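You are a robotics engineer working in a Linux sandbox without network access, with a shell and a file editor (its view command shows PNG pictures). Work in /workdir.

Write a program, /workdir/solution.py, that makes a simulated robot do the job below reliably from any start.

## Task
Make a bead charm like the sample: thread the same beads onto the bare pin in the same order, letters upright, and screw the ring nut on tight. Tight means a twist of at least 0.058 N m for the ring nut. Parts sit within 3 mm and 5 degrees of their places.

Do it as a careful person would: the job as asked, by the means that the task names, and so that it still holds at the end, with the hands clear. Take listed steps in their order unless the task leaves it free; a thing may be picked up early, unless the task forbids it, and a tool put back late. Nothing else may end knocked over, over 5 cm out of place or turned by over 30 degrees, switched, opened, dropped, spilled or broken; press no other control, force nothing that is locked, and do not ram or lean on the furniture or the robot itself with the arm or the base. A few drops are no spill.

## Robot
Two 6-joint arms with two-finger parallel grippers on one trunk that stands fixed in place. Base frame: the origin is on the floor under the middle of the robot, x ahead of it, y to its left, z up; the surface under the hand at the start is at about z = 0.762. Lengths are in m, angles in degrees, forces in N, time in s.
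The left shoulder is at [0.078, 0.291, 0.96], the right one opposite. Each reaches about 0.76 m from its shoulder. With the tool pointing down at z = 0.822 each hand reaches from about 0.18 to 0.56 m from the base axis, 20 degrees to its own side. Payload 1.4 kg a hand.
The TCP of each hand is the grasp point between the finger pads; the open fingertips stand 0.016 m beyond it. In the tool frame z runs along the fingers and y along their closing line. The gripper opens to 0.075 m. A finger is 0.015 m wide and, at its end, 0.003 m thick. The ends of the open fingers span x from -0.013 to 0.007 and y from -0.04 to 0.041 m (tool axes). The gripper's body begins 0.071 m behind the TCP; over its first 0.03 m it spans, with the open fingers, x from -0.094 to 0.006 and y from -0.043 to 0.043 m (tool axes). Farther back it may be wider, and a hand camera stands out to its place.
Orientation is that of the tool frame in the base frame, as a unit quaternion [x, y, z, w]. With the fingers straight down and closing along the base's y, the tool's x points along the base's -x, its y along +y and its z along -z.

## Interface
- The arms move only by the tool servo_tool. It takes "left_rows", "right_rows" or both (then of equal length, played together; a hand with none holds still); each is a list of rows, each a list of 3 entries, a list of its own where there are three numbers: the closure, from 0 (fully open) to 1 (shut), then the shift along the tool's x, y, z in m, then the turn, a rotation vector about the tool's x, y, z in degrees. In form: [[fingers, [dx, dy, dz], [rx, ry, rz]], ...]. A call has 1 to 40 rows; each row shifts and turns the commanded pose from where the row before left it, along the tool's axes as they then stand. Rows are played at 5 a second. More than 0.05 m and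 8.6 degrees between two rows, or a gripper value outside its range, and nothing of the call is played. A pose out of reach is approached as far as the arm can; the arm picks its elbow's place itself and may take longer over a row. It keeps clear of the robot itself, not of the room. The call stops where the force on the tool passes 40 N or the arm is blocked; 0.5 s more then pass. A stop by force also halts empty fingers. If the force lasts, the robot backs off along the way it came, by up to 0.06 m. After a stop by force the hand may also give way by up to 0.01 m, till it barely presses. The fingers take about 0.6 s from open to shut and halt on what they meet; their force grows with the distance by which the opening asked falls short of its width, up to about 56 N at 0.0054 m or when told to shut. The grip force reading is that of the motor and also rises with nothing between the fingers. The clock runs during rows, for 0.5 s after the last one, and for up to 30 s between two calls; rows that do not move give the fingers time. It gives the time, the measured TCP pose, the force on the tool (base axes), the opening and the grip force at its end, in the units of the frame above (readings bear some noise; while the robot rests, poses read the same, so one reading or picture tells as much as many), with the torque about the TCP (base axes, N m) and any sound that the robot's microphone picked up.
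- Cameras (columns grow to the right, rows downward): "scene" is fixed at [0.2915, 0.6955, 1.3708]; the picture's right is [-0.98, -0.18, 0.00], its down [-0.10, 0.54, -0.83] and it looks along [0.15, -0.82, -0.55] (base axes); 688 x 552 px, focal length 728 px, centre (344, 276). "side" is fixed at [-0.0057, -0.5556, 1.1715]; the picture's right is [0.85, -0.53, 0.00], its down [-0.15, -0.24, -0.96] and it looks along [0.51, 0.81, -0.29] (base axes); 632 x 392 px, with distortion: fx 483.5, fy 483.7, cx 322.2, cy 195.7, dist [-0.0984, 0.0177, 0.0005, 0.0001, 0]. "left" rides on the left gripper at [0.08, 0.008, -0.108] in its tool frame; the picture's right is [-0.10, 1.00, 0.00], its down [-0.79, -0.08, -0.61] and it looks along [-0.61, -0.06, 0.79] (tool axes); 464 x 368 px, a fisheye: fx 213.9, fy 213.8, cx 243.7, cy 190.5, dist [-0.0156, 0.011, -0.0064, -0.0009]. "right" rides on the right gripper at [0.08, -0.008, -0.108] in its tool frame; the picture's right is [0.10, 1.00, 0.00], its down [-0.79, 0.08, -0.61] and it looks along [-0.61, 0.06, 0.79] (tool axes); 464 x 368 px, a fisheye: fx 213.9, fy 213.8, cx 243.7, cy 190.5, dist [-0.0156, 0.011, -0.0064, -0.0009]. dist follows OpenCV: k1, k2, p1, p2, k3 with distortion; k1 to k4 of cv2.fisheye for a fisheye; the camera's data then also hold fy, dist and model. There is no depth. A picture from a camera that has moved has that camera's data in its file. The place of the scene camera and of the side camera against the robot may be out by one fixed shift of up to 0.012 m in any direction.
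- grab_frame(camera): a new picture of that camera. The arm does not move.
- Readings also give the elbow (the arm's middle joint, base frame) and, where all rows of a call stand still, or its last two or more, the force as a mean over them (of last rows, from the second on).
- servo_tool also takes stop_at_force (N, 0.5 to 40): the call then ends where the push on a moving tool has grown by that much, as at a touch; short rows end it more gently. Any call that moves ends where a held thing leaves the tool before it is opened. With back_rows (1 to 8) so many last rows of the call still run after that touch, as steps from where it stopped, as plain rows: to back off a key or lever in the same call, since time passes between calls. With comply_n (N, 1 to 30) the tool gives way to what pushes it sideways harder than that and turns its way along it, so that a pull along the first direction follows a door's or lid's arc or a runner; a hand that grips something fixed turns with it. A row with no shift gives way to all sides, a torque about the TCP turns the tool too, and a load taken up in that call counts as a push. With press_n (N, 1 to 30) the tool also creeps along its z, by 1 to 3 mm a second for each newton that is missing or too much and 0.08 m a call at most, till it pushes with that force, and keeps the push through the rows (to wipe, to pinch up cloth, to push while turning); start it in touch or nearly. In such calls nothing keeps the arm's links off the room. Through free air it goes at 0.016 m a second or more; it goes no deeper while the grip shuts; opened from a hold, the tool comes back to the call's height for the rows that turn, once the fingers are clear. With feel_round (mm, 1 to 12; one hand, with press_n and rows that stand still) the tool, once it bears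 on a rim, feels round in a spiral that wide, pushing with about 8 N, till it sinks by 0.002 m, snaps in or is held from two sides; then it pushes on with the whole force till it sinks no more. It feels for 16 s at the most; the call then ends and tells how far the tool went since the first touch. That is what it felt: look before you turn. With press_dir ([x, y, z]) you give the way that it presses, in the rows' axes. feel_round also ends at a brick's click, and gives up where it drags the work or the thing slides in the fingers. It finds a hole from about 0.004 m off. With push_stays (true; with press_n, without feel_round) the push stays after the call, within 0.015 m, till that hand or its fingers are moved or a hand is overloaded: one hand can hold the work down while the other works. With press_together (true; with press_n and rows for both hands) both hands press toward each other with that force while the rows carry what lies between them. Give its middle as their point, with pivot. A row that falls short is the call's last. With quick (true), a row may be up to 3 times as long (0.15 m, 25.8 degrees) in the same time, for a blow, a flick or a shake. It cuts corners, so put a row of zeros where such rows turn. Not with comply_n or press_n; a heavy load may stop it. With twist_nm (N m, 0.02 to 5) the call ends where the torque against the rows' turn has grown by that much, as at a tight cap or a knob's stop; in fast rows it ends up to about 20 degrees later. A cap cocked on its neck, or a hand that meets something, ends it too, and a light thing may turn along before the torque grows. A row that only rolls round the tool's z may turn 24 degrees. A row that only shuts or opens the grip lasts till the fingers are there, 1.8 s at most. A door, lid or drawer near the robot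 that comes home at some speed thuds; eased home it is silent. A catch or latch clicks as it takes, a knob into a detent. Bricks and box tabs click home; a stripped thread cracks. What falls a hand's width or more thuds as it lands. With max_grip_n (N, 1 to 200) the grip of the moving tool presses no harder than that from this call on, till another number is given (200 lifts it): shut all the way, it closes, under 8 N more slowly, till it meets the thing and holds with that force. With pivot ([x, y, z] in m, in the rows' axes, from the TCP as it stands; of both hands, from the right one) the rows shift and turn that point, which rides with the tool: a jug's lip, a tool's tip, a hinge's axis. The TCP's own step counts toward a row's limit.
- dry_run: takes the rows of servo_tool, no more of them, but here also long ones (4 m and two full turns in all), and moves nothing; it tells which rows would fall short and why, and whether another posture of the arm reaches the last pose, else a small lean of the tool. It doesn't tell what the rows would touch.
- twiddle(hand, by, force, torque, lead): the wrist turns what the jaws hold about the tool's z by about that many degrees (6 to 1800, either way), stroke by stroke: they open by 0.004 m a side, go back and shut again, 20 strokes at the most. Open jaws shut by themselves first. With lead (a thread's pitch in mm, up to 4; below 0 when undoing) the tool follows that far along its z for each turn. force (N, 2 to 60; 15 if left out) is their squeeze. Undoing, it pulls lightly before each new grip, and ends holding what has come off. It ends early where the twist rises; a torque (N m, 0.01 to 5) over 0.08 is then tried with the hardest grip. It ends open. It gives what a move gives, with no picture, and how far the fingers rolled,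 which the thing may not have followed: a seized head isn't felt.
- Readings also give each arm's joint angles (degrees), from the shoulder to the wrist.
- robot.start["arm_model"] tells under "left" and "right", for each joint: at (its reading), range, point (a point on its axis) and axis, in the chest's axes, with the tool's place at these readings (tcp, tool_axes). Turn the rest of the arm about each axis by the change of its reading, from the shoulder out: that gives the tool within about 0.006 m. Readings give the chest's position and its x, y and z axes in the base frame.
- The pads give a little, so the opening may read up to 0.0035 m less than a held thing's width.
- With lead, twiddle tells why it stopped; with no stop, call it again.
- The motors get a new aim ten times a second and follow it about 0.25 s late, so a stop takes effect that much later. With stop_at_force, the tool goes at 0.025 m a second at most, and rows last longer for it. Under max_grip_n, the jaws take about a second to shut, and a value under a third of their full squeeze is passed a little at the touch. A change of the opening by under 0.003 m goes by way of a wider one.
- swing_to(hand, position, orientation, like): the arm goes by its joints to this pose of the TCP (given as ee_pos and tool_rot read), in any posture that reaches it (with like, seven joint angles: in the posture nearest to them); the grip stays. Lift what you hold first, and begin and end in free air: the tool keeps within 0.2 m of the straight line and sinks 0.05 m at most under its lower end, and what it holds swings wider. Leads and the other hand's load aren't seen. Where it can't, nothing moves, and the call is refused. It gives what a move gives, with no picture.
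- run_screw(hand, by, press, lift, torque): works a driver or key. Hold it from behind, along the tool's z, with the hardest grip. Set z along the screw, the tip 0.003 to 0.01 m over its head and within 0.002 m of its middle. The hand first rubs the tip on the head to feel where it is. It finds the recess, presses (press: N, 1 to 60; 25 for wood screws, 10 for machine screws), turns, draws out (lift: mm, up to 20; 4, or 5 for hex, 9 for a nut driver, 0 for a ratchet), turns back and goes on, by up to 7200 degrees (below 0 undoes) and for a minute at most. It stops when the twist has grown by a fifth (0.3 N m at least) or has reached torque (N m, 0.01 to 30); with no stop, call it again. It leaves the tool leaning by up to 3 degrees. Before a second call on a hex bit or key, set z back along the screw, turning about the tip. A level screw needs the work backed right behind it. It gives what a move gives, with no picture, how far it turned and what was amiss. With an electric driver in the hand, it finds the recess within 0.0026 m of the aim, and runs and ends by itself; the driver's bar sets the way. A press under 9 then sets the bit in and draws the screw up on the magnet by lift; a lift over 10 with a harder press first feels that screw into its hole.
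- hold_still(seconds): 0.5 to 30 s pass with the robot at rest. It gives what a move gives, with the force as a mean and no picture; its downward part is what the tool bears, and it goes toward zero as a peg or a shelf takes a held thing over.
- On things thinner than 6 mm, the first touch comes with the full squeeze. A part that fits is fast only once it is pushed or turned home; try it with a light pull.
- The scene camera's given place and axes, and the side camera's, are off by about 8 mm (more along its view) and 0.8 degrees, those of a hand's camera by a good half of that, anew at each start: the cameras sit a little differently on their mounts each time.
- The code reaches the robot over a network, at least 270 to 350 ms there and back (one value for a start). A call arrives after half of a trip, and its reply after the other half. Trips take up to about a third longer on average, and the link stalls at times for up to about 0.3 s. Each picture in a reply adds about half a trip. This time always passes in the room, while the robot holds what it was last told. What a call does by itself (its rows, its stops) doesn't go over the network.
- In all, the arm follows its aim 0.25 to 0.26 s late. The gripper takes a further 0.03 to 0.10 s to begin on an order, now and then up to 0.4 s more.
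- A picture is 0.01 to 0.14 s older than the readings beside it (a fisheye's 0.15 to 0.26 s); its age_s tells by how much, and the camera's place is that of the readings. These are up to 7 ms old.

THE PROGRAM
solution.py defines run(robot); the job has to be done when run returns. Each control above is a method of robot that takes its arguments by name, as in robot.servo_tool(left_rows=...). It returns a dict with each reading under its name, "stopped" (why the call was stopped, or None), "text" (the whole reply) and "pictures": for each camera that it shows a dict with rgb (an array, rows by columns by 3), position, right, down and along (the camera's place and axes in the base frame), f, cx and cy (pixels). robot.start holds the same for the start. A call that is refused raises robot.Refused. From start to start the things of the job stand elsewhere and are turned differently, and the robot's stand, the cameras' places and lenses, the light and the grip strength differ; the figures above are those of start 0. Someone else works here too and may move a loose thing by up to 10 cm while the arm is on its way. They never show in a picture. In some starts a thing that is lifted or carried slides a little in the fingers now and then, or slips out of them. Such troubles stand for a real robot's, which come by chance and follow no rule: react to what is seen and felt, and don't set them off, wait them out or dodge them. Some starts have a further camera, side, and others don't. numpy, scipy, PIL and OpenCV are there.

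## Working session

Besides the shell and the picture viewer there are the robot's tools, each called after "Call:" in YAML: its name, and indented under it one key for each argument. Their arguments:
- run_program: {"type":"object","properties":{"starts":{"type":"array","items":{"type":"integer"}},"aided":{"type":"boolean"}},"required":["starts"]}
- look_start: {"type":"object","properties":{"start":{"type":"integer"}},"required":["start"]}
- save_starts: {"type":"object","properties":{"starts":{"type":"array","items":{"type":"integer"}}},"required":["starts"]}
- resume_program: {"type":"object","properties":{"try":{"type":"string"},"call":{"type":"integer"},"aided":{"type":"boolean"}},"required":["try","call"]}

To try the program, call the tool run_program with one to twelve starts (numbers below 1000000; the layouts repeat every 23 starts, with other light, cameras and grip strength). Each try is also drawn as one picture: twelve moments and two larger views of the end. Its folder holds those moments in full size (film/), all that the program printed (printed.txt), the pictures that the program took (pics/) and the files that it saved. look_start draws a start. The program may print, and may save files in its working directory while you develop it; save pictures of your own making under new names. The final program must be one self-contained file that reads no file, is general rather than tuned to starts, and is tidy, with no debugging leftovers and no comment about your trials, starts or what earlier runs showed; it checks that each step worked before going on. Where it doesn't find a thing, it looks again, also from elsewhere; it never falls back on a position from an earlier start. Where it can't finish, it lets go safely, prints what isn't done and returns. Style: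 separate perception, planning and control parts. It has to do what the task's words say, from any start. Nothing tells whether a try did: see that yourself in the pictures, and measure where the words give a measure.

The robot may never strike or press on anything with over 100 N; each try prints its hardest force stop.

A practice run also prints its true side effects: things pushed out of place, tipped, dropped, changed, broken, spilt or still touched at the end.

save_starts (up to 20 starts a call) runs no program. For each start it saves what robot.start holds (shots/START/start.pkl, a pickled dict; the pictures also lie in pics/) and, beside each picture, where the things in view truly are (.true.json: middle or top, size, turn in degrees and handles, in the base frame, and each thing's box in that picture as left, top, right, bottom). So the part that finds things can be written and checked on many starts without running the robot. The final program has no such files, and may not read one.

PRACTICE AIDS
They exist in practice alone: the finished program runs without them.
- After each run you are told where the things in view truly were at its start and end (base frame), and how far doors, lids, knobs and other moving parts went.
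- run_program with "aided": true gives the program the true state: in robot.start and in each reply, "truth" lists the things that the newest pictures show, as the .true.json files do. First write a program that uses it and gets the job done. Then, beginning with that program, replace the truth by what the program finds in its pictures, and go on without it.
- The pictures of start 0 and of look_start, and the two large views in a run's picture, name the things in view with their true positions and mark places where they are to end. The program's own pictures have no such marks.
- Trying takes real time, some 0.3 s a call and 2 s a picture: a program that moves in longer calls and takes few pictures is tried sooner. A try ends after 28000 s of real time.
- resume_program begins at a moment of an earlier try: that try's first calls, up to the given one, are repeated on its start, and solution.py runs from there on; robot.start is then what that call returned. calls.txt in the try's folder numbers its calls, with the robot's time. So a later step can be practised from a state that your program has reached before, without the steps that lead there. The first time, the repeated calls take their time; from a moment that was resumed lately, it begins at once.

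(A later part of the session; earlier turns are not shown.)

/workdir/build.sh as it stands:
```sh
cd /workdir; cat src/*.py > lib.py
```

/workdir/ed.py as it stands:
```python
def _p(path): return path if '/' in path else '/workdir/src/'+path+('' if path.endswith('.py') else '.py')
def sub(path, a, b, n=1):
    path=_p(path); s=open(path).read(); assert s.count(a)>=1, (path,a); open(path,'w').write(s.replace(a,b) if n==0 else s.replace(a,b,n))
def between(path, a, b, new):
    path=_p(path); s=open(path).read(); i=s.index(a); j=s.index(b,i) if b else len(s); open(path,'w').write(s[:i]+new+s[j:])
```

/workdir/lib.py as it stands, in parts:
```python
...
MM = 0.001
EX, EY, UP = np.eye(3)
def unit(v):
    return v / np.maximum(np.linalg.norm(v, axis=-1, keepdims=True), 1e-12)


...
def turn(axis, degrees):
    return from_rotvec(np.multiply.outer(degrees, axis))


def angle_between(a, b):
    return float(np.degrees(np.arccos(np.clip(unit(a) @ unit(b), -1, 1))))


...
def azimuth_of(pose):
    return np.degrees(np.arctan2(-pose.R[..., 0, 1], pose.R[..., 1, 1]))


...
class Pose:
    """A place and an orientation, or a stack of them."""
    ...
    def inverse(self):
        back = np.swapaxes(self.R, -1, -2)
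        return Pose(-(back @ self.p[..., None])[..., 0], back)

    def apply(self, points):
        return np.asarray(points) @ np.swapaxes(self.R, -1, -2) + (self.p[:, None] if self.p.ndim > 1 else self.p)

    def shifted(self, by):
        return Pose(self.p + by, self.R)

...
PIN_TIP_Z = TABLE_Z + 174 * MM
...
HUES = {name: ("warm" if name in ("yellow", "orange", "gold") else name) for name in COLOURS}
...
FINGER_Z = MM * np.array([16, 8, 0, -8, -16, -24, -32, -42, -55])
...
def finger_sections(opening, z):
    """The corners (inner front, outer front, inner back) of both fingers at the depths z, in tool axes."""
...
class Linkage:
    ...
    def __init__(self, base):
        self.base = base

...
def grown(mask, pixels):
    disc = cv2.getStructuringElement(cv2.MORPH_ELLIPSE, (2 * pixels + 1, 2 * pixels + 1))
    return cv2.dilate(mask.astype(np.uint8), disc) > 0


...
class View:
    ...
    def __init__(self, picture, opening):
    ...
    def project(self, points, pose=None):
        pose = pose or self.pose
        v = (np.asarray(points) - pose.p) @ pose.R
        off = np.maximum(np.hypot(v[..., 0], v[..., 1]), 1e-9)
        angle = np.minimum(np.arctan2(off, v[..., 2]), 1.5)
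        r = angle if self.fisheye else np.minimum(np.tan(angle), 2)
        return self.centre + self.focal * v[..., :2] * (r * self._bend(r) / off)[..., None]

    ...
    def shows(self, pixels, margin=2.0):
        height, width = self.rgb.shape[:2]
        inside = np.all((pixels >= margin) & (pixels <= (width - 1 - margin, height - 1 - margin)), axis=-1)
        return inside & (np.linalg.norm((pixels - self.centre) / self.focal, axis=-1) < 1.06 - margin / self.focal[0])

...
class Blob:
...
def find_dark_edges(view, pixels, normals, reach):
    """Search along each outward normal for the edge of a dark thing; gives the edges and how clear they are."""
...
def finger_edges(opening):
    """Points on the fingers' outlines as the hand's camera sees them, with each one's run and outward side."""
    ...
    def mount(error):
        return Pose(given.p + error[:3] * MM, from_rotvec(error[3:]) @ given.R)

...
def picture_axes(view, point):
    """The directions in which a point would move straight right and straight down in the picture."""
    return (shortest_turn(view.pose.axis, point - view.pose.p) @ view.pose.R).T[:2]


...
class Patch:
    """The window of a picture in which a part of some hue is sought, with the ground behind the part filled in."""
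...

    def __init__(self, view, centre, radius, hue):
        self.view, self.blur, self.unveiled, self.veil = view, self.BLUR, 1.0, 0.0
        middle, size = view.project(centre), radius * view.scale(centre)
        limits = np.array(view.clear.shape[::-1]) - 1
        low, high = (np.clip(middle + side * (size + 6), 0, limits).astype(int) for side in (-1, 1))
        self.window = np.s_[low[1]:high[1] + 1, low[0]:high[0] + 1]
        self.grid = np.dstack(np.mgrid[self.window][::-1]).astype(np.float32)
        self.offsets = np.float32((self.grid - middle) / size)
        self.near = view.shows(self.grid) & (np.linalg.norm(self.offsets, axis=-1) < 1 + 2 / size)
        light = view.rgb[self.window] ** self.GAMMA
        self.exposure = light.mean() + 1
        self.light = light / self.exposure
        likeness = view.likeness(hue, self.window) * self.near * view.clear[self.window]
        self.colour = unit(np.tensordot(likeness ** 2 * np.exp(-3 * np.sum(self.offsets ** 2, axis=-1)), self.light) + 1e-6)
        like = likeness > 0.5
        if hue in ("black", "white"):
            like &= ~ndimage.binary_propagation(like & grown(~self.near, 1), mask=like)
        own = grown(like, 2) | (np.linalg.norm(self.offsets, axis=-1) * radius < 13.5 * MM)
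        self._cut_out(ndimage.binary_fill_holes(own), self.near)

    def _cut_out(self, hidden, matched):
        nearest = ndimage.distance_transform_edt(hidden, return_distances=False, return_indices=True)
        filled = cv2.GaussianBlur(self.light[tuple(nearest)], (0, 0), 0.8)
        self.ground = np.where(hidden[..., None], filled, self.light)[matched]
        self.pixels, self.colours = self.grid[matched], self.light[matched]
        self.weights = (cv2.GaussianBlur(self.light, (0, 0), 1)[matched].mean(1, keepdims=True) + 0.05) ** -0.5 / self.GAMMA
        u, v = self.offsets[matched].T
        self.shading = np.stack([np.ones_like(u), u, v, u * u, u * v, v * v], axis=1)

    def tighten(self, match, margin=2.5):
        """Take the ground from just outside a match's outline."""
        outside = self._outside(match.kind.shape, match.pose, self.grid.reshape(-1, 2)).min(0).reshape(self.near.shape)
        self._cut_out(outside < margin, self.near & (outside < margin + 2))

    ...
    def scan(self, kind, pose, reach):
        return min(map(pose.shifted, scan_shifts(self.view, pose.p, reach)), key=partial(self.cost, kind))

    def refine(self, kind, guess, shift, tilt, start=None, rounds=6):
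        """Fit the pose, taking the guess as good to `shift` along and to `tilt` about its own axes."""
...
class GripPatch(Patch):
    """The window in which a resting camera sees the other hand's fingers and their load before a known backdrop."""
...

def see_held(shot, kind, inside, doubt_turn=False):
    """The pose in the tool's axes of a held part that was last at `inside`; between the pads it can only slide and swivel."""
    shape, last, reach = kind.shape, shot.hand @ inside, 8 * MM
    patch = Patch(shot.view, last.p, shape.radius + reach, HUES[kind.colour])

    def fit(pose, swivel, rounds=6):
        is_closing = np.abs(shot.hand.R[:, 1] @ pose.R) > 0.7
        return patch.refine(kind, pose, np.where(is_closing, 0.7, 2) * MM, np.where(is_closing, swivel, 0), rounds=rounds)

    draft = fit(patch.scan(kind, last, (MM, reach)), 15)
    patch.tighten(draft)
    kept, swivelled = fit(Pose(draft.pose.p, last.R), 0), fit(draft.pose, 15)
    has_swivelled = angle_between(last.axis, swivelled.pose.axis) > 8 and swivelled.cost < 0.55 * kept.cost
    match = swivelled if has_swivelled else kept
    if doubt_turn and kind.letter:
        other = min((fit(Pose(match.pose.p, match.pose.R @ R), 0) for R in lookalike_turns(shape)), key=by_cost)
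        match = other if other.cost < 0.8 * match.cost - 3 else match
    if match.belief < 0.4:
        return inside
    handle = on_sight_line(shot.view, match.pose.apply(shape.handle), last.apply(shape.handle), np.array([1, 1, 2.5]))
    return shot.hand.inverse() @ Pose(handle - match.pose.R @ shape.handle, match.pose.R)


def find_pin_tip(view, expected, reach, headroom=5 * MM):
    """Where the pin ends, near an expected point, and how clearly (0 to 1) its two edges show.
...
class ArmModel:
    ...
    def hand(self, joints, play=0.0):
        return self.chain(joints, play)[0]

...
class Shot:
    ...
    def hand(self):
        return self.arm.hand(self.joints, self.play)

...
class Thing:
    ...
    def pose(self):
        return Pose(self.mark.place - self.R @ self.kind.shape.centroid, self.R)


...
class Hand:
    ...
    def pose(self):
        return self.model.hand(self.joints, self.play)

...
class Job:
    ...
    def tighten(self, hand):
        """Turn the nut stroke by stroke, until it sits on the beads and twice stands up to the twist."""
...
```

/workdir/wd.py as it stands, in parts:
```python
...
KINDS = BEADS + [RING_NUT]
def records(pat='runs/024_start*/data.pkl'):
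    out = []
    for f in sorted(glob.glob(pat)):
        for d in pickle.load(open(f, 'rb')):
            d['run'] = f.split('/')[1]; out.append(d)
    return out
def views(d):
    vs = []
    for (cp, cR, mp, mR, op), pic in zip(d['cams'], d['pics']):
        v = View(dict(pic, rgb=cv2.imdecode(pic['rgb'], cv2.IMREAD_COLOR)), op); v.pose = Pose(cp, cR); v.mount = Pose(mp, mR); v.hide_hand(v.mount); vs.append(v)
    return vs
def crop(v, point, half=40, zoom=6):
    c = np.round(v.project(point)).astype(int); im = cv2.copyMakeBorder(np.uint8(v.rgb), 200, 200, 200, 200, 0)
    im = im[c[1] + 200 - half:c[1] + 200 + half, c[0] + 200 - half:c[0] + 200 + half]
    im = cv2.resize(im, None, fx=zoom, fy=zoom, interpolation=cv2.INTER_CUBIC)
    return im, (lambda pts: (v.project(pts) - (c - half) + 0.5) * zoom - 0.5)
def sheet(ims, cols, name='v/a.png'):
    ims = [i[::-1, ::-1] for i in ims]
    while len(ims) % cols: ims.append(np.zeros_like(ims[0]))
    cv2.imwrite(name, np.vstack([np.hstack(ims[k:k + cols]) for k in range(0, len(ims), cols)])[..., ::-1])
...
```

View /workdir/v/a.png

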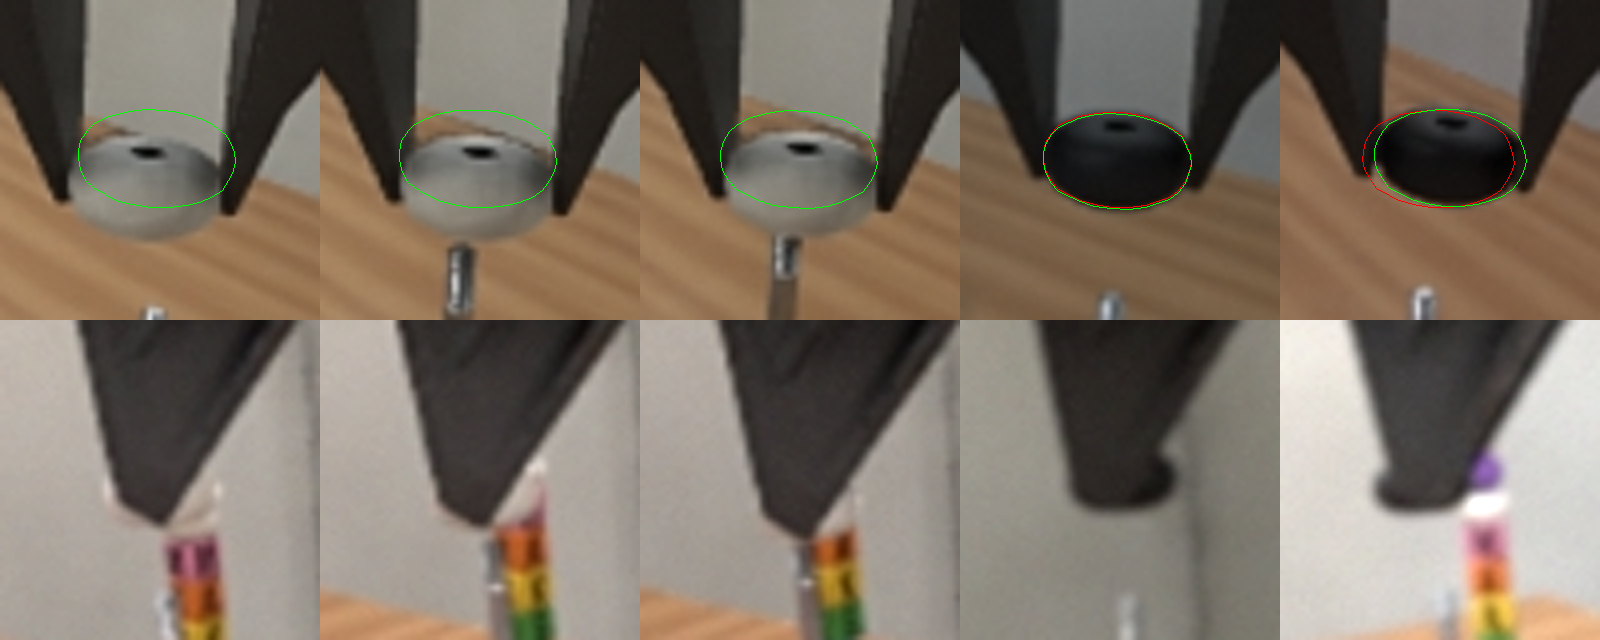

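```bash
cd /workdir && cat > /tmp/p.py <<'EOF'
from ed import *
sub('24_match', '''    def __init__(self, view, centre, radius, hue):
        self.view, self.blur''', '''    def __init__(self, view, centre, radius, hue, core=13.5 * MM, usable=True):
        """The part is taken to lie within the radius, and any pixel within `core` to be part of it."""
        self.view, self.blur''')
sub('24_match', '''        self.near = view.shows(self.grid) & (np''', '''        self.usable = (view.framed & usable)[self.window]
        self.near = self.usable & (np''')
sub('24_match', '''radius < 13.5 * MM)''', '''radius < core)''')
sub('24_match', '''distance_transform_edt(hidden, return''', '''distance_transform_edt(hidden | ~self.usable, return''')
between('24_match', 'def see_held', '    patch.tighten(draft)', '''def see_held(shot, kind, inside, doubt_turn=False):
    """The pose in the tool's axes of a held part that was last at `inside`; between the pads it can only slide and swivel."""
    shape, view, reach = kind.shape, shot.view, 8 * MM
    last = shot.hand @ inside.shifted(-inside.apply(shape.handle)[1] * EY)
    patch = Patch(view, last.p, shape.radius + reach, HUES[kind.colour], 17 * MM, view.clear)

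    def fit(pose, swivel, rounds=6):
        is_closing = np.abs(shot.hand.R[:, 1] @ pose.R) > 0.7
        centred = pose.shifted(shot.hand.R[:, 1] * (shot.hand.R[:, 1] @ (last.p - pose.p)))
        return patch.refine(kind, centred, np.where(is_closing, 0.4, 2) * MM, np.where(is_closing, swivel, 0), pose, rounds)

    draft = fit(patch.scan(kind, last, (MM, reach)), 15)
''')
EOF
python3 /tmp/p.py; sh build.sh; cat > w4.py <<'EOF'
from wd import *
R = records(); ims = []
class S: pass
import lib
fits = []; _r = Patch.refine
def rf(*a, **k): fits.append(_r(*a, **k)); return fits[-1]
Patch.refine = rf
for i, d in enumerate(R):
    hv, wv = views(d); kind = KINDS[d['kind']]; hand, inside = Pose(*d['hand']), Pose(*d['inside'])
    s = S(); s.view, s.hand = hv, hand; fits.clear()
    new = see_held(s, kind, inside); print(i, kind, inside.p * 1e3, (new.p - inside.p) * 1e3, new is inside, 'B %.2f' % fits[1].belief)
    if i % 3 != 1: continue
    im, pr = crop(hv, (hand @ inside).p, 40, 4)
    for P, c in ((inside, (255, 0, 0)), (new, (0, 255, 0))):
        for pc in kind.shape.pieces: cv2.polylines(im, [cv2.convexHull(np.int32(pr((hand @ P).apply(pc))))], True, c)
    ims.append(im)
sheet(ims, 5)
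EOF
python3 w4.py
```

```text
0 white disc bead [0.5  0.14 8.52] [3.43 0.78 4.29] False B 0.78
1 white disc bead [0.5  0.14 8.52] [ 3.33 -0.08  4.25] False B 0.61
2 white disc bead [0.5  0.14 8.52] [ 2.88 -0.06  3.69] False B 0.65
3 orange letter bead [ 2.47  0.02 12.36] [-0.1  -0.08 -0.13] False B 0.77
4 orange letter bead [ 3.95  0.06 14.16] [-0.18 -0.14 -0.22] False B 0.72
5 orange letter bead [ 3.95  0.06 14.16] [-0.13 -0.13 -0.17] False B 0.71
6 ring nut [ 5.77 -0.07 14.75] [-0.32  0.25 -0.36] False B 0.76
7 ring nut [ 5.74 -0.08 14.72] [-0.28  0.21 -0.3 ] False B 0.77
8 ring nut [ 5.73 -0.08 14.71] [-0.29  0.16 -0.32] False B 0.76
9 orange letter bead [-0.02  0.06 11.17] [ 0.13 -0.56  0.11] False B 0.58
10 orange letter bead [-0.01  0.06 11.19] [ 0.07 -0.3   0.07] False B 0.55
11 orange letter bead [ 0.    0.05 11.2 ] [ 0.05 -0.06  0.07] False B 0.68
12 ring nut [ 5.21 -0.32 13.83] [0.03 0.14 0.05] False B 0.81
13 ring nut [ 5.44 -0.24 14.12] [-0.21  0.18 -0.26] False B 0.83
14 ring nut [ 5.39 -0.29 14.06] [-0.11 -0.03 -0.11] False B 0.81
15 teal barrel bead [ 1.94  0.04 10.5 ] [0.25 0.33 0.27] False B 0.97
16 teal barrel bead [ 1.94  0.02 10.5 ] [ 0.08 -0.26  0.13] False B 0.97
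17 teal barrel bead [ 1.95  0.02 10.51] [-0.01 -0.14  0.  ] False B 0.98
18 purple round bead [ 2.59 -0.15 10.21] [-0.04  0.29 -0.04] False B 0.97
19 purple round bead [ 2.55 -0.17 10.15] [0.11 0.3  0.16] False B 0.96
20 purple round bead [ 2.57 -0.16 10.17] [-0.04 -0.37 -0.1 ] False B 0.96
21 teal barrel bead [ 0.32 -0.06  9.68] [0.05 0.15 0.06] False B 0.95
22 teal barrel bead [ 0.28 -0.15  9.65] [-0.04 -0.04 -0.04] False B 0.96
23 teal barrel bead [ 0.28 -0.18  9.65] [0.01 0.01 0.03] False B 0.97
24 purple round bead [ 0.81 -0.07 10.04] [-0.11  0.59 -0.08] False B 0.96
25 purple round bead [ 0.85 -0.15 10.07] [-0.02 -0.08 -0.04] False B 0.96
26 purple round bead [ 0.82 -0.05 10.04] [-0.05  0.55 -0.02] False B 0.95
27 yellow letter bead [ 1.16 -0.13 10.87] [0.1  0.64 0.08] False B 0.58
28 yellow letter bead [ 1.16 -0.12 10.87] [0.04 0.08 0.05] False B 0.61
29 yellow letter bead [ 1.07 -0.11 10.77] [0.08 0.32 0.07] False B 0.65
30 black disc bead [ 2.73  0.13 12.95] [ 0.16 -0.04  0.19] False B 0.98
31 black disc bead [ 2.73  0.11 12.95] [-0.   -0.06 -0.01] False B 0.98
32 black disc bead [ 2.72  0.06 12.95] [-0.02 -0.18 -0.02] False B 0.98
33 ring nut [ 5.89  0.01 14.42] [-0.17  0.01 -0.16] False B 0.87
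34 ring nut [ 5.88  0.02 14.41] [-0.27 -0.   -0.25] False B 0.87
35 ring nut [ 5.86 -0.01 14.39] [-0.26  0.03 -0.25] False B 0.87
36 black disc bead [ 4.43  0.06 13.15] [ 0.2  -0.04  0.24] False B 0.97
37 black disc bead [ 4.46 -0.   13.18] [ 0.17 -0.2   0.18] False B 0.97
38 black disc bead [ 4.34  0.2  13.05] [-0.01 -0.1  -0.  ] False B 0.97
39 green letter bead [ 0.97 -0.13 10.66] [-0.02 -0.05 -0.04] False B 0.95
40 green letter bead [ 0.95 -0.15 10.63] [-0.01 -0.06 -0.02] False B 0.94
41 green letter bead [ 0.96 -0.14 10.64] [-0.02 -0.03 -0.04] False B 0.94
42 ring nut [ 7.24 -0.32 15.61] [-0.46  0.23 -0.56] False B 0.74
43 ring nut [ 7.31 -0.33 15.69] [-0.47  0.29 -0.57] False B 0.74
44 ring nut [ 7.33 -0.29 15.71] [-0.38  0.24 -0.47] False B 0.76
45 black disc bead [ 1.47 -0.68 13.55] [-0.33 -1.21 -0.19] False B 0.96
46 black disc bead [ 1.45 -0.61 13.52] [0.01 0.61 0.02] False B 0.98
47 black disc bead [ 1.44 -0.65 13.51] [-0.02  0.61 -0.02] False B 0.98
48 green letter bead [ 1.07 -0.09 11.27] [0.09 0.1  0.11] False B 0.93
49 green letter bead [ 1.02 -0.07 11.22] [0.04 0.15 0.05] False B 0.94
50 green letter bead [ 0.91 -0.09 11.07] [ 0.01 -0.08  0.01] False B 0.92
51 ring nut [ 3.58  0.77 13.12] [ 0.28 -0.68  0.36] False B 0.77
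52 ring nut [ 3.67  0.78 13.24] [ 0.4  -0.38  0.52] False B 0.77
53 ring nut [ 3.67  0.78 13.24] [ 0.17 -0.3   0.24] False B 0.69
```

View /workdir/v/a.png

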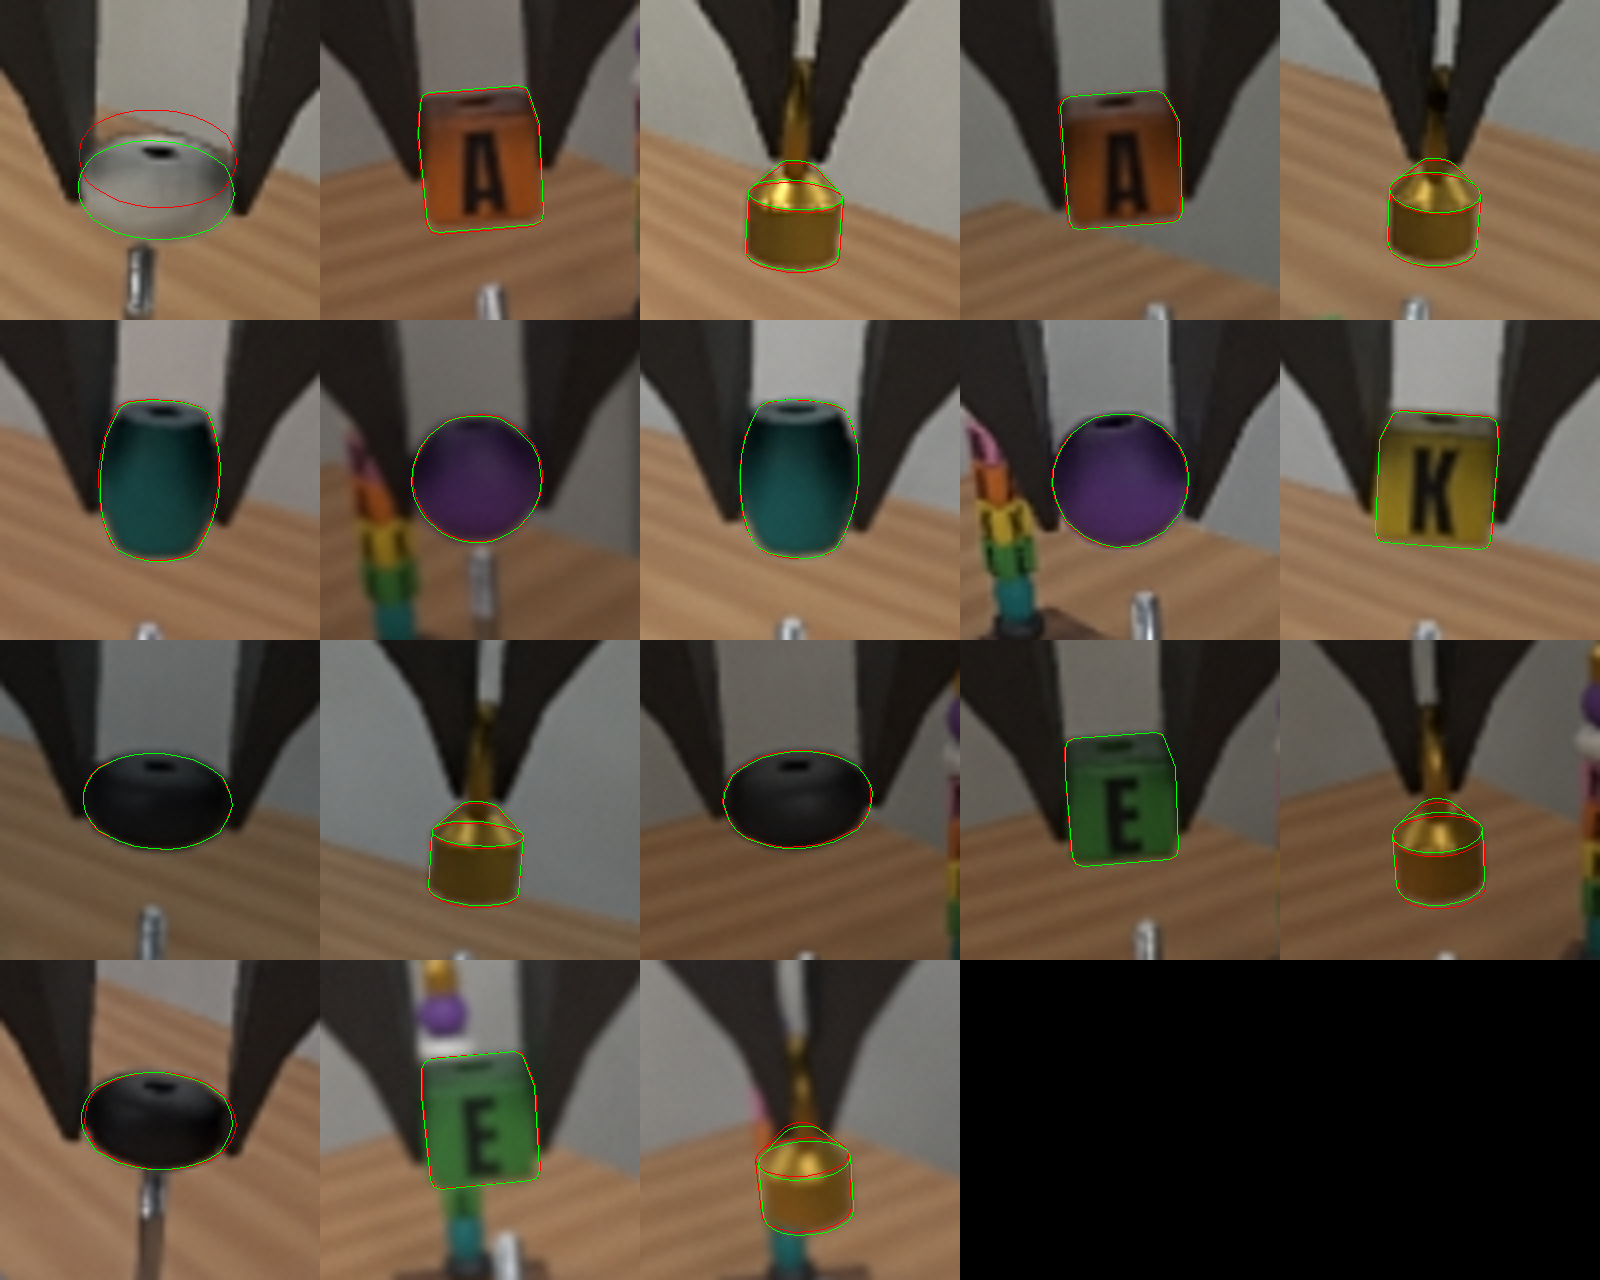

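```bash
cd /workdir && cat > w5.py <<'EOF'
from wd import *
R = records(); ims = []
for k in range(0, len(R), 3):
    out = []
    for d in R[k:k + 3]:
        hv = views(d)[0]; pts, run, outw = finger_edges(d['opening'])
        px, run, outw = (hv.project(p, hv.mount) for p in (pts, run, outw))
        n = unit(run - px)[:, ::-1] * (1, -1); n *= np.sign(np.sum((outw - px) * n, axis=1, keepdims=True))
        e, c = find_dark_edges(hv, px, n, 4); off = np.sum((e - px) * n, 1); ok = c > 0.4
        h = len(pts) // 2; sel = np.zeros(len(pts), bool); sel[:19] = True
        out.append([np.median((off * n[:, 0])[np.roll(sel, s) & ok]) for s in (0, h)] + [d['pics'][0].get('age_s', 0)])
    print(k, KINDS[R[k]['kind']], np.array(out).T.ravel())
for i in (45, 46, 47, 24, 25, 26):
    hv = views(R[i])[0]; ims.append(np.uint8(cv2.resize(hv.rgb[110:260, 170:310], None, fx=3.5, fy=3.5)))
sheet(ims, 3)
EOF
python3 w5.py
```

```text
0 white disc bead [-0.08 -0.09 -0.09 -0.06 -0.04 -0.06  0.22  0.24  0.23]
3 orange letter bead [-0.   -0.13 -0.11  0.05  0.14  0.13  0.19  0.17  0.19]
6 ring nut [-0.28 -0.27 -0.29  0.13  0.12  0.15  0.23  0.23  0.24]
9 orange letter bead [-0.05 -0.05 -0.05  0.1   0.08  0.09  0.21  0.24  0.21]
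12 ring nut [-0.1  -0.12 -0.15  0.07  0.07  0.08  0.17  0.16  0.16]
15 teal barrel bead [ 0.08  0.1   0.09 -0.12 -0.14 -0.13  0.21  0.21  0.22]
18 purple round bead [ 0.07 -0.16 -0.24  0.24  0.24  0.2   0.23  0.24  0.24]
21 teal barrel bead [-0.18 -0.19 -0.22  0.11  0.1   0.13  0.18  0.17  0.15]
24 purple round bead [-0.01 -0.06  0.27  0.13  0.13  0.12  0.21  0.21  0.21]
27 yellow letter bead [-0.19 -0.18 -0.18  0.11  0.11  0.11  0.18  0.16  0.16]
30 black disc bead [-0.27 -0.24 -0.21  0.2   0.19  0.21  0.21  0.21  0.21]
33 ring nut [-0.01  0.    0.   -0.1  -0.11 -0.1   0.2   0.22  0.22]
36 black disc bead [-0.04 -0.06 -0.07  0.12  0.12  0.1   0.23  0.24  0.24]
39 green letter bead [-0.29 -0.29 -0.24  0.27  0.31  0.31  0.21  0.23  0.21]
42 ring nut [ 0.02  0.02  0.03 -0.02 -0.04 -0.01  0.24  0.24  0.24]
45 black disc bead [ 0.12  0.16  0.12 -0.04 -0.06 -0.07  0.21  0.2   0.21]
48 green letter bead [-0.02 -0.   -0.   -0.05 -0.06 -0.05  0.23  0.23  0.22]
51 ring nut [-0.11 -0.14 -0.01  0.16  0.16  0.16  0.23  0.23  0.25]
```

View /workdir/v/a.png

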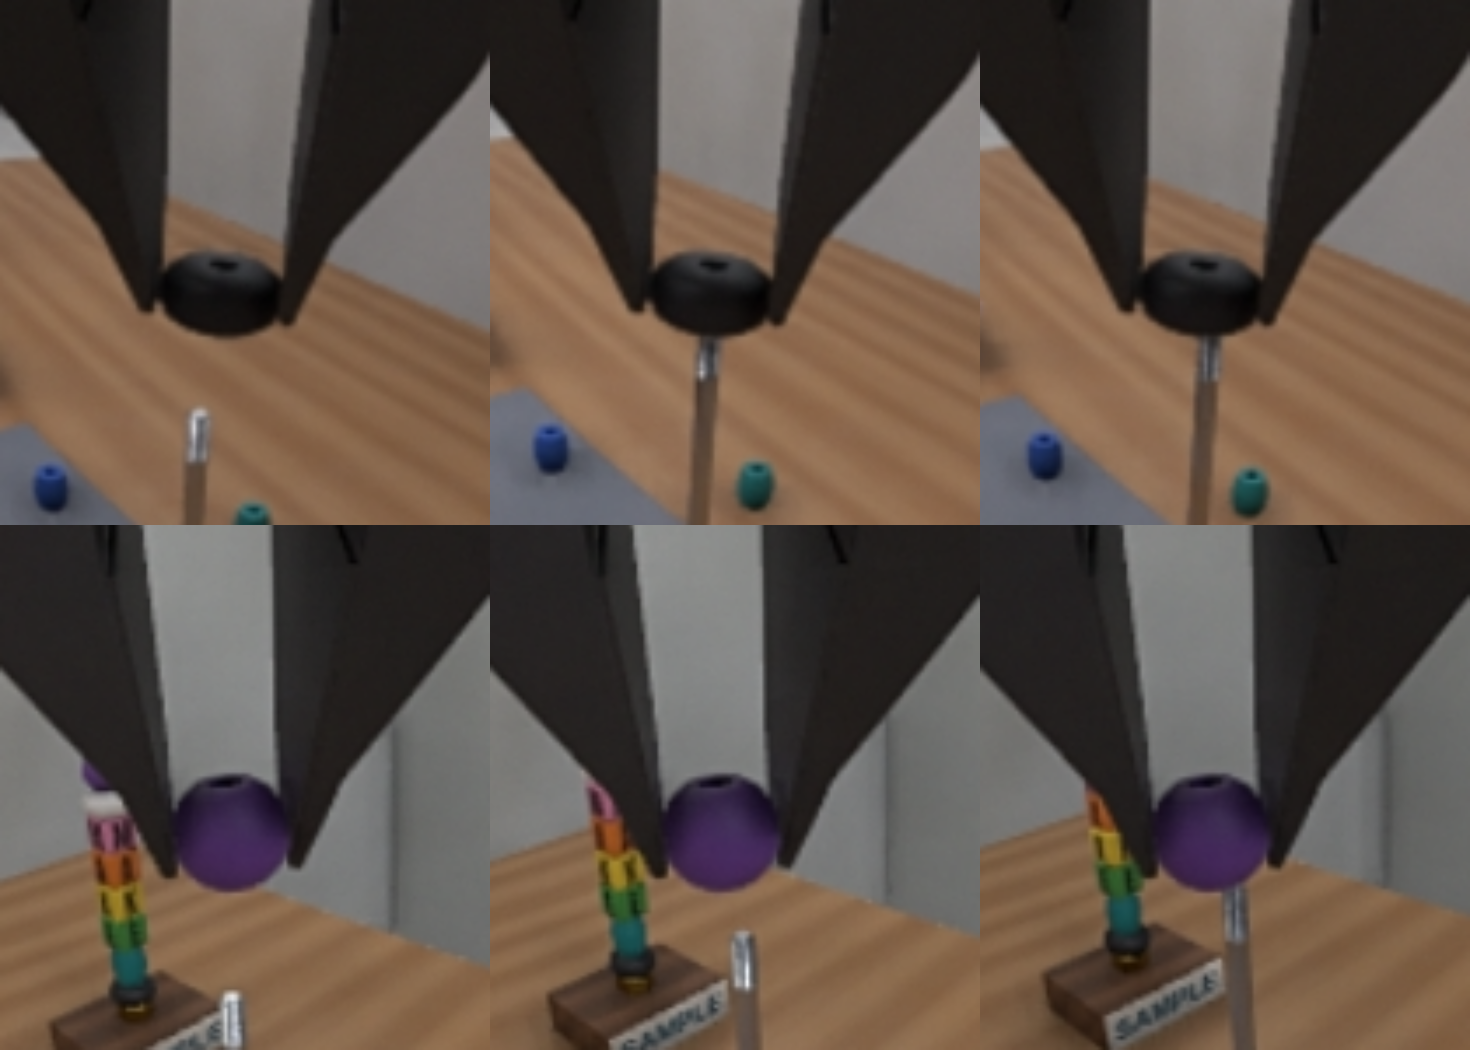

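```bash
cd /workdir && cat > w2.py <<'EOF'
from wd import *
import copy, time, sys
class S: pass
def prepare():
    out = []
    for i, d in enumerate(records()):
        hv, wv = views(d); kind = KINDS[d['kind']]; hand, inside, tip = hv.pose @ hv.mount.inverse(), Pose(*d['inside']), d['tip']
        s = S(); s.view, s.hand = hv, hand; inside = see_held(s, kind, inside)
        m = np.zeros(wv.clear.shape, np.uint8)
        for pts in [hand.apply(finger_sections(d['opening'], FINGER_Z[:7]).reshape(-1, 3)), (hand @ inside).apply(kind.shape.points)]:
            cv2.fillConvexPoly(m, cv2.convexHull(np.int32(wv.project(pts))), 1)
        m = grown(m, 9); bd = copy.copy(wv)
        near = ndimage.distance_transform_edt(m, sampling=(3, 1), return_distances=False, return_indices=True)
        bd.rgb = np.where(m[..., None], cv2.GaussianBlur(wv.rgb[tuple(near)], (0, 0), 2), wv.rgb)
        out.append((d, hv, wv, bd, kind, hand, inside, tip))
    return out
def evaluate(D, tweak=None, show=False):
    E = []; ims = []
    for i, (d, hv, wv, bd, kind, hand, inside, tip) in enumerate(D):
        ht, hclar = find_pin_tip(hv, tip, 6 * MM)
        if i % 3 == 0: wt, clar = find_pin_tip(wv, tip, 10 * MM); tip0 = wv.pose.inverse().apply(wt)
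        wt = wv.pose.apply(tip0)
        P = GripPatch(wv, bd, (hand @ inside).p, kind, d['opening'])
        if tweak: tweak(P, d)
        h2, load, gain = P.fit(hand, inside, unit((inside.p - hv.mount.p) * (1, 0, 1)), 12 * MM)
        dw, dh = load.p - wt, (hand @ inside).p - ht
        aw, ah = unit(np.cross(UP, tip - wv.pose.p)), unit(np.cross(UP, tip - hv.pose.p))
        if i % 3 == 0:
            A = np.vstack([aw, picture_axes(hv, tip)]); dd = np.linalg.solve(A, np.r_[aw @ dw, A[1:] @ dh]); tip0 = wv.pose.inverse().apply(load.p - dd)
        else:
            A = np.vstack([picture_axes(wv, tip), ah]); dd = np.linalg.solve(A, np.r_[A[:2] @ dw, A[2] @ dh])
        true = np.array(d['truth']['centre']) - np.r_[d['pin']['centre'][:2], PIN_TIP_Z]
        Z = turn(UP, -azimuth_of(hand)); ins2 = h2.inverse() @ load; sl = (ins2.p - inside.p) * 1e3
        E.append(np.r_[Z @ (dd - true) * 1e3, sl @ np.array([-.6, 0, .8]), sl @ np.array([.8, 0, .6]), gain])
        if show: print('%2d %-20s' % (i, kind), E[-1], 'tilt %.0f/%.0f clar %.2f %.2f' % (angle_between(load.axis, UP), d['truth']['tilt'], clar, hclar), 'pin', d['pin']['tilt'])
    E = np.array(E); print(E.mean(0), E.std(0), '%.4f' % E[:, -1].mean())
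if __name__ == '__main__':
    D = prepare()
    for back, front, ext in ((0, 0, 0), (0, 0, 1), (.5, 0, 1), (1, 0, 1), (1.5, 0, 1), (1, .5, 1), (.5, .5, 1)):
        def tweak(P, d):
            f = finger_sections(d['opening'], FINGER_Z[:6]); f[:, 2, :, 0] -= back * MM; f[:, :2, :, 0] += front * MM
            if ext: f[:, :, -1] += 2 * (f[:, :, -1] - f[:, :, -2])
            P.fingers = f.reshape(2, -1, 3)
        print(back, front, ext, end=' '); evaluate(D, tweak)
EOF
python3 w2.py
```

```text
0 0 0 [ 0.83  0.09  0.02  0.15 -0.87  0.95] [2.48 0.43 1.74 2.09 0.79 0.04] 0.9491
0 0 1 [ 0.82  0.09  0.02  0.13 -0.85  0.95] [2.49 0.43 1.75 2.12 0.81 0.04] 0.9492
0.5 0 1 [ 0.88  0.1   0.05  0.5  -0.73  0.95] [2.45 0.43 1.78 2.01 0.75 0.04] 0.9494
1 0 1 [ 0.88  0.1   0.04  0.8  -0.59  0.95] [2.45 0.43 1.82 1.97 0.71 0.04] 0.9494
1.5 0 1 [ 0.87  0.1  -0.04  1.07 -0.48  0.95] [2.46 0.43 2.05 1.94 0.68 0.04] 0.9492
1 0.5 1 [ 0.88  0.1  -0.05  0.74 -0.19  0.95] [2.46 0.43 2.04 1.95 0.68 0.04] 0.9494
0.5 0.5 1 [ 0.89  0.1  -0.07  0.45 -0.34  0.95] [2.45 0.43 2.04 1.97 0.72 0.04] 0.9497
```

```bash
cd /workdir && cat > w6.py <<'EOF'
from w2 import *
D = prepare()
def tweak(P, d):
    f = finger_sections(d['opening'], FINGER_Z[:6]); f[:, 2, :, 0] -= .5 * MM; f[:, :2, :, 0] += .7 * MM
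    P.fingers = f.reshape(2, -1, 3)
evaluate(D, tweak, True)
EOF
python3 w6.py
```

```text
 0 white disc bead      [-2.47 -0.66  3.59 -2.96  0.18  0.92] tilt 3/0 clar 0.97 0.95 pin 0
 1 white disc bead      [-0.99  0.14  2.23 -1.57  1.57  0.91] tilt 20/0 clar 0.97 1.12 pin 0
 2 white disc bead      [ 1.84  0.26 -0.04  1.04  2.06  0.94] tilt 19/1 clar 0.97 1.05 pin 0
 3 orange letter bead   [ 1.04  0.24  0.07  1.83 -0.91  0.97] tilt 2/3 clar 1.02 0.90 pin 0
 4 orange letter bead   [ 1.01  0.46  0.38  2.09 -0.59  0.97] tilt 3/4 clar 1.02 0.97 pin 0
 5 orange letter bead   [ 1.05  0.01 -0.19  2.37 -0.17  0.96] tilt 4/4 clar 1.02 1.05 pin 0
 6 ring nut             [ 0.4  -0.1   1.53  0.69  0.29  0.86] tilt 0/1 clar 0.93 1.04 pin 0
 7 ring nut             [ 0.94 -0.04  1.68  0.47  0.2   0.86] tilt 1/1 clar 0.93 1.08 pin 0
 8 ring nut             [ 1.33 -0.13  1.43  0.88 -0.7   0.86] tilt 1/2 clar 0.93 1.05 pin 0
 9 orange letter bead   [-0.38 -0.15  0.04 -0.14 -0.41  0.98] tilt 1/0 clar 0.97 0.98 pin 0
10 orange letter bead   [ 0.38  0.51 -0.43 -0.17 -0.53  0.98] tilt 1/1 clar 0.97 0.99 pin 0
11 orange letter bead   [ 0.47  0.51 -0.75 -0.11 -0.22  0.97] tilt 0/0 clar 0.97 0.99 pin 0
12 ring nut             [-1.06 -0.28 -0.31  4.76  0.92  0.87] tilt 3/3 clar 0.78 1.11 pin 0
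13 ring nut             [-0.49  0.46 -0.13  4.67  0.86  0.85] tilt 3/4 clar 0.78 1.02 pin 0
14 ring nut             [ 0.02 -0.25 -0.53  4.63  0.9   0.86] tilt 3/4 clar 0.78 1.05 pin 0
15 teal barrel bead     [ 0.59 -0.05 -0.82 -0.21 -1.05  0.9 ] tilt 4/1 clar 0.92 1.05 pin 0
16 teal barrel bead     [ 0.7   0.88  0.01 -1.28 -1.64  0.91] tilt 3/0 clar 0.92 0.95 pin 0
17 teal barrel bead     [ 1.35  0.15 -1.42  0.22 -0.36  0.92] tilt 3/1 clar 0.92 0.87 pin 0
18 purple round bead    [-0.09 -0.73  0.65 -0.62 -0.32  0.98] tilt 1/1 clar 0.91 0.87 pin 0
19 purple round bead    [ 0.94  0.3  -0.02  0.04 -0.04  0.98] tilt 1/2 clar 0.91 0.81 pin 0
20 purple round bead    [ 0.32  0.17  0.14 -0.35 -0.14  0.98] tilt 1/2 clar 0.91 0.81 pin 0
21 teal barrel bead     [ 1.27 -0.04 -0.18  0.71 -0.34  0.95] tilt 16/4 clar 0.99 1.09 pin 0
22 teal barrel bead     [ 0.84  0.45 -0.58 -0.26 -0.12  0.96] tilt 5/4 clar 0.99 0.95 pin 0
23 teal barrel bead     [ 1.18  0.23  0.24  0.65 -0.29  0.95] tilt 13/4 clar 0.99 0.95 pin 0
24 purple round bead    [ 0.32 -0.12  1.36 -1.21 -0.26  0.99] tilt 1/2 clar 0.95 1.03 pin 0
25 purple round bead    [ 0.36  0.04  0.41 -0.72 -0.17  0.98] tilt 0/2 clar 0.95 0.96 pin 0
26 purple round bead    [ 1.52  0.43  0.41 -0.46  0.21  0.98] tilt 1/2 clar 0.95 1.07 pin 0
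27 yellow letter bead   [ 0.25 -0.3  -0.25 -0.41 -0.22  0.97] tilt 4/1 clar 1.08 0.99 pin 0
28 yellow letter bead   [ 0.35  0.11  0.37 -0.31 -0.35  0.97] tilt 4/1 clar 1.08 1.02 pin 0
29 yellow letter bead   [ 0.49  0.77  0.47 -0.28  0.1   0.97] tilt 6/0 clar 1.08 0.91 pin 0
30 black disc bead      [-0.88  0.11  2.78 -1.54 -0.28  0.97] tilt 2/0 clar 0.84 0.84 pin 0
31 black disc bead      [ 0.2   0.56  3.07 -1.04 -0.24  0.96] tilt 2/0 clar 0.84 0.98 pin 0
32 black disc bead      [-0.79 -0.17  2.77 -1.64 -0.32  0.98] tilt 3/1 clar 0.84 0.89 pin 0
33 ring nut             [-1.48 -0.11  1.38 -0.64  0.31  0.92] tilt 1/0 clar 0.70 1.09 pin 0
34 ring nut             [-0.16  0.12  1.4  -0.73  0.31  0.94] tilt 1/1 clar 0.70 1.04 pin 0
35 ring nut             [-0.65 -1.03  1.63 -0.83  0.07  0.9 ] tilt 1/0 clar 0.70 0.87 pin 0
36 black disc bead      [ 0.58  0.16 -0.75  1.35 -0.61  0.98] tilt 0/0 clar 0.98 1.00 pin 0
37 black disc bead      [ 0.34 -0.12  0.14  1.09 -0.64  0.98] tilt 1/2 clar 0.98 1.03 pin 0
38 black disc bead      [ 0.34  0.28 -0.41  1.34 -0.38  0.97] tilt 0/0 clar 0.98 0.95 pin 0
39 green letter bead    [ 0.68  0.44 -0.84 -2.1  -1.22  0.98] tilt 2/0 clar 0.84 1.02 pin 0
40 green letter bead    [ 1.36  0.69 -0.11 -2.27 -1.24  0.98] tilt 1/1 clar 0.84 0.94 pin 0
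41 green letter bead    [ 1.1  -0.27 -0.58 -2.37 -1.22  0.97] tilt 0/0 clar 0.84 1.04 pin 0
42 ring nut             [-0.23 -0.58  0.98  0.66 -0.47  0.96] tilt 1/0 clar 0.88 1.08 pin 0
43 ring nut             [-0.19 -0.05  1.52  0.59 -0.64  0.96] tilt 0/0 clar 0.88 1.03 pin 0
44 ring nut             [-0.11  0.54  1.66  0.42 -1.05  0.96] tilt 1/1 clar 0.88 1.09 pin 0
45 black disc bead      [10.53  0.57 -6.25  3.05 -1.2   0.96] tilt 3/2 clar 1.00 1.07 pin 0
46 black disc bead      [10.63  0.81 -7.42  3.19 -0.27  0.96] tilt 6/3 clar 1.00 0.97 pin 0
47 black disc bead      [10.26 -0.2  -6.87  3.24 -0.34  0.96] tilt 4/3 clar 1.00 0.99 pin 0
48 green letter bead    [ 0.1  -0.55 -0.39 -1.31 -0.63  0.98] tilt 3/1 clar 0.95 0.98 pin 0
49 green letter bead    [ 0.21 -0.74 -0.53 -1.58 -0.74  0.98] tilt 3/1 clar 0.95 0.92 pin 0
50 green letter bead    [ 0.67  0.23 -0.3  -1.54 -0.22  0.98] tilt 4/1 clar 0.95 0.84 pin 0
51 ring nut             [ 0.64  1.02 -2.2   4.29  0.37  0.96] tilt 1/1 clar 0.94 0.97 pin 0
52 ring nut             [ 0.82  0.3  -1.9   4.23  0.48  0.96] tilt 2/2 clar 0.94 0.95 pin 0
53 ring nut             [ 0.72 -0.11 -1.4   4.19  1.07  0.96] tilt 1/1 clar 0.94 0.91 pin 0
[ 0.89  0.1  -0.06  0.44 -0.2   0.95] [2.45 0.43 2.04 1.96 0.69 0.04] 0.9497
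```

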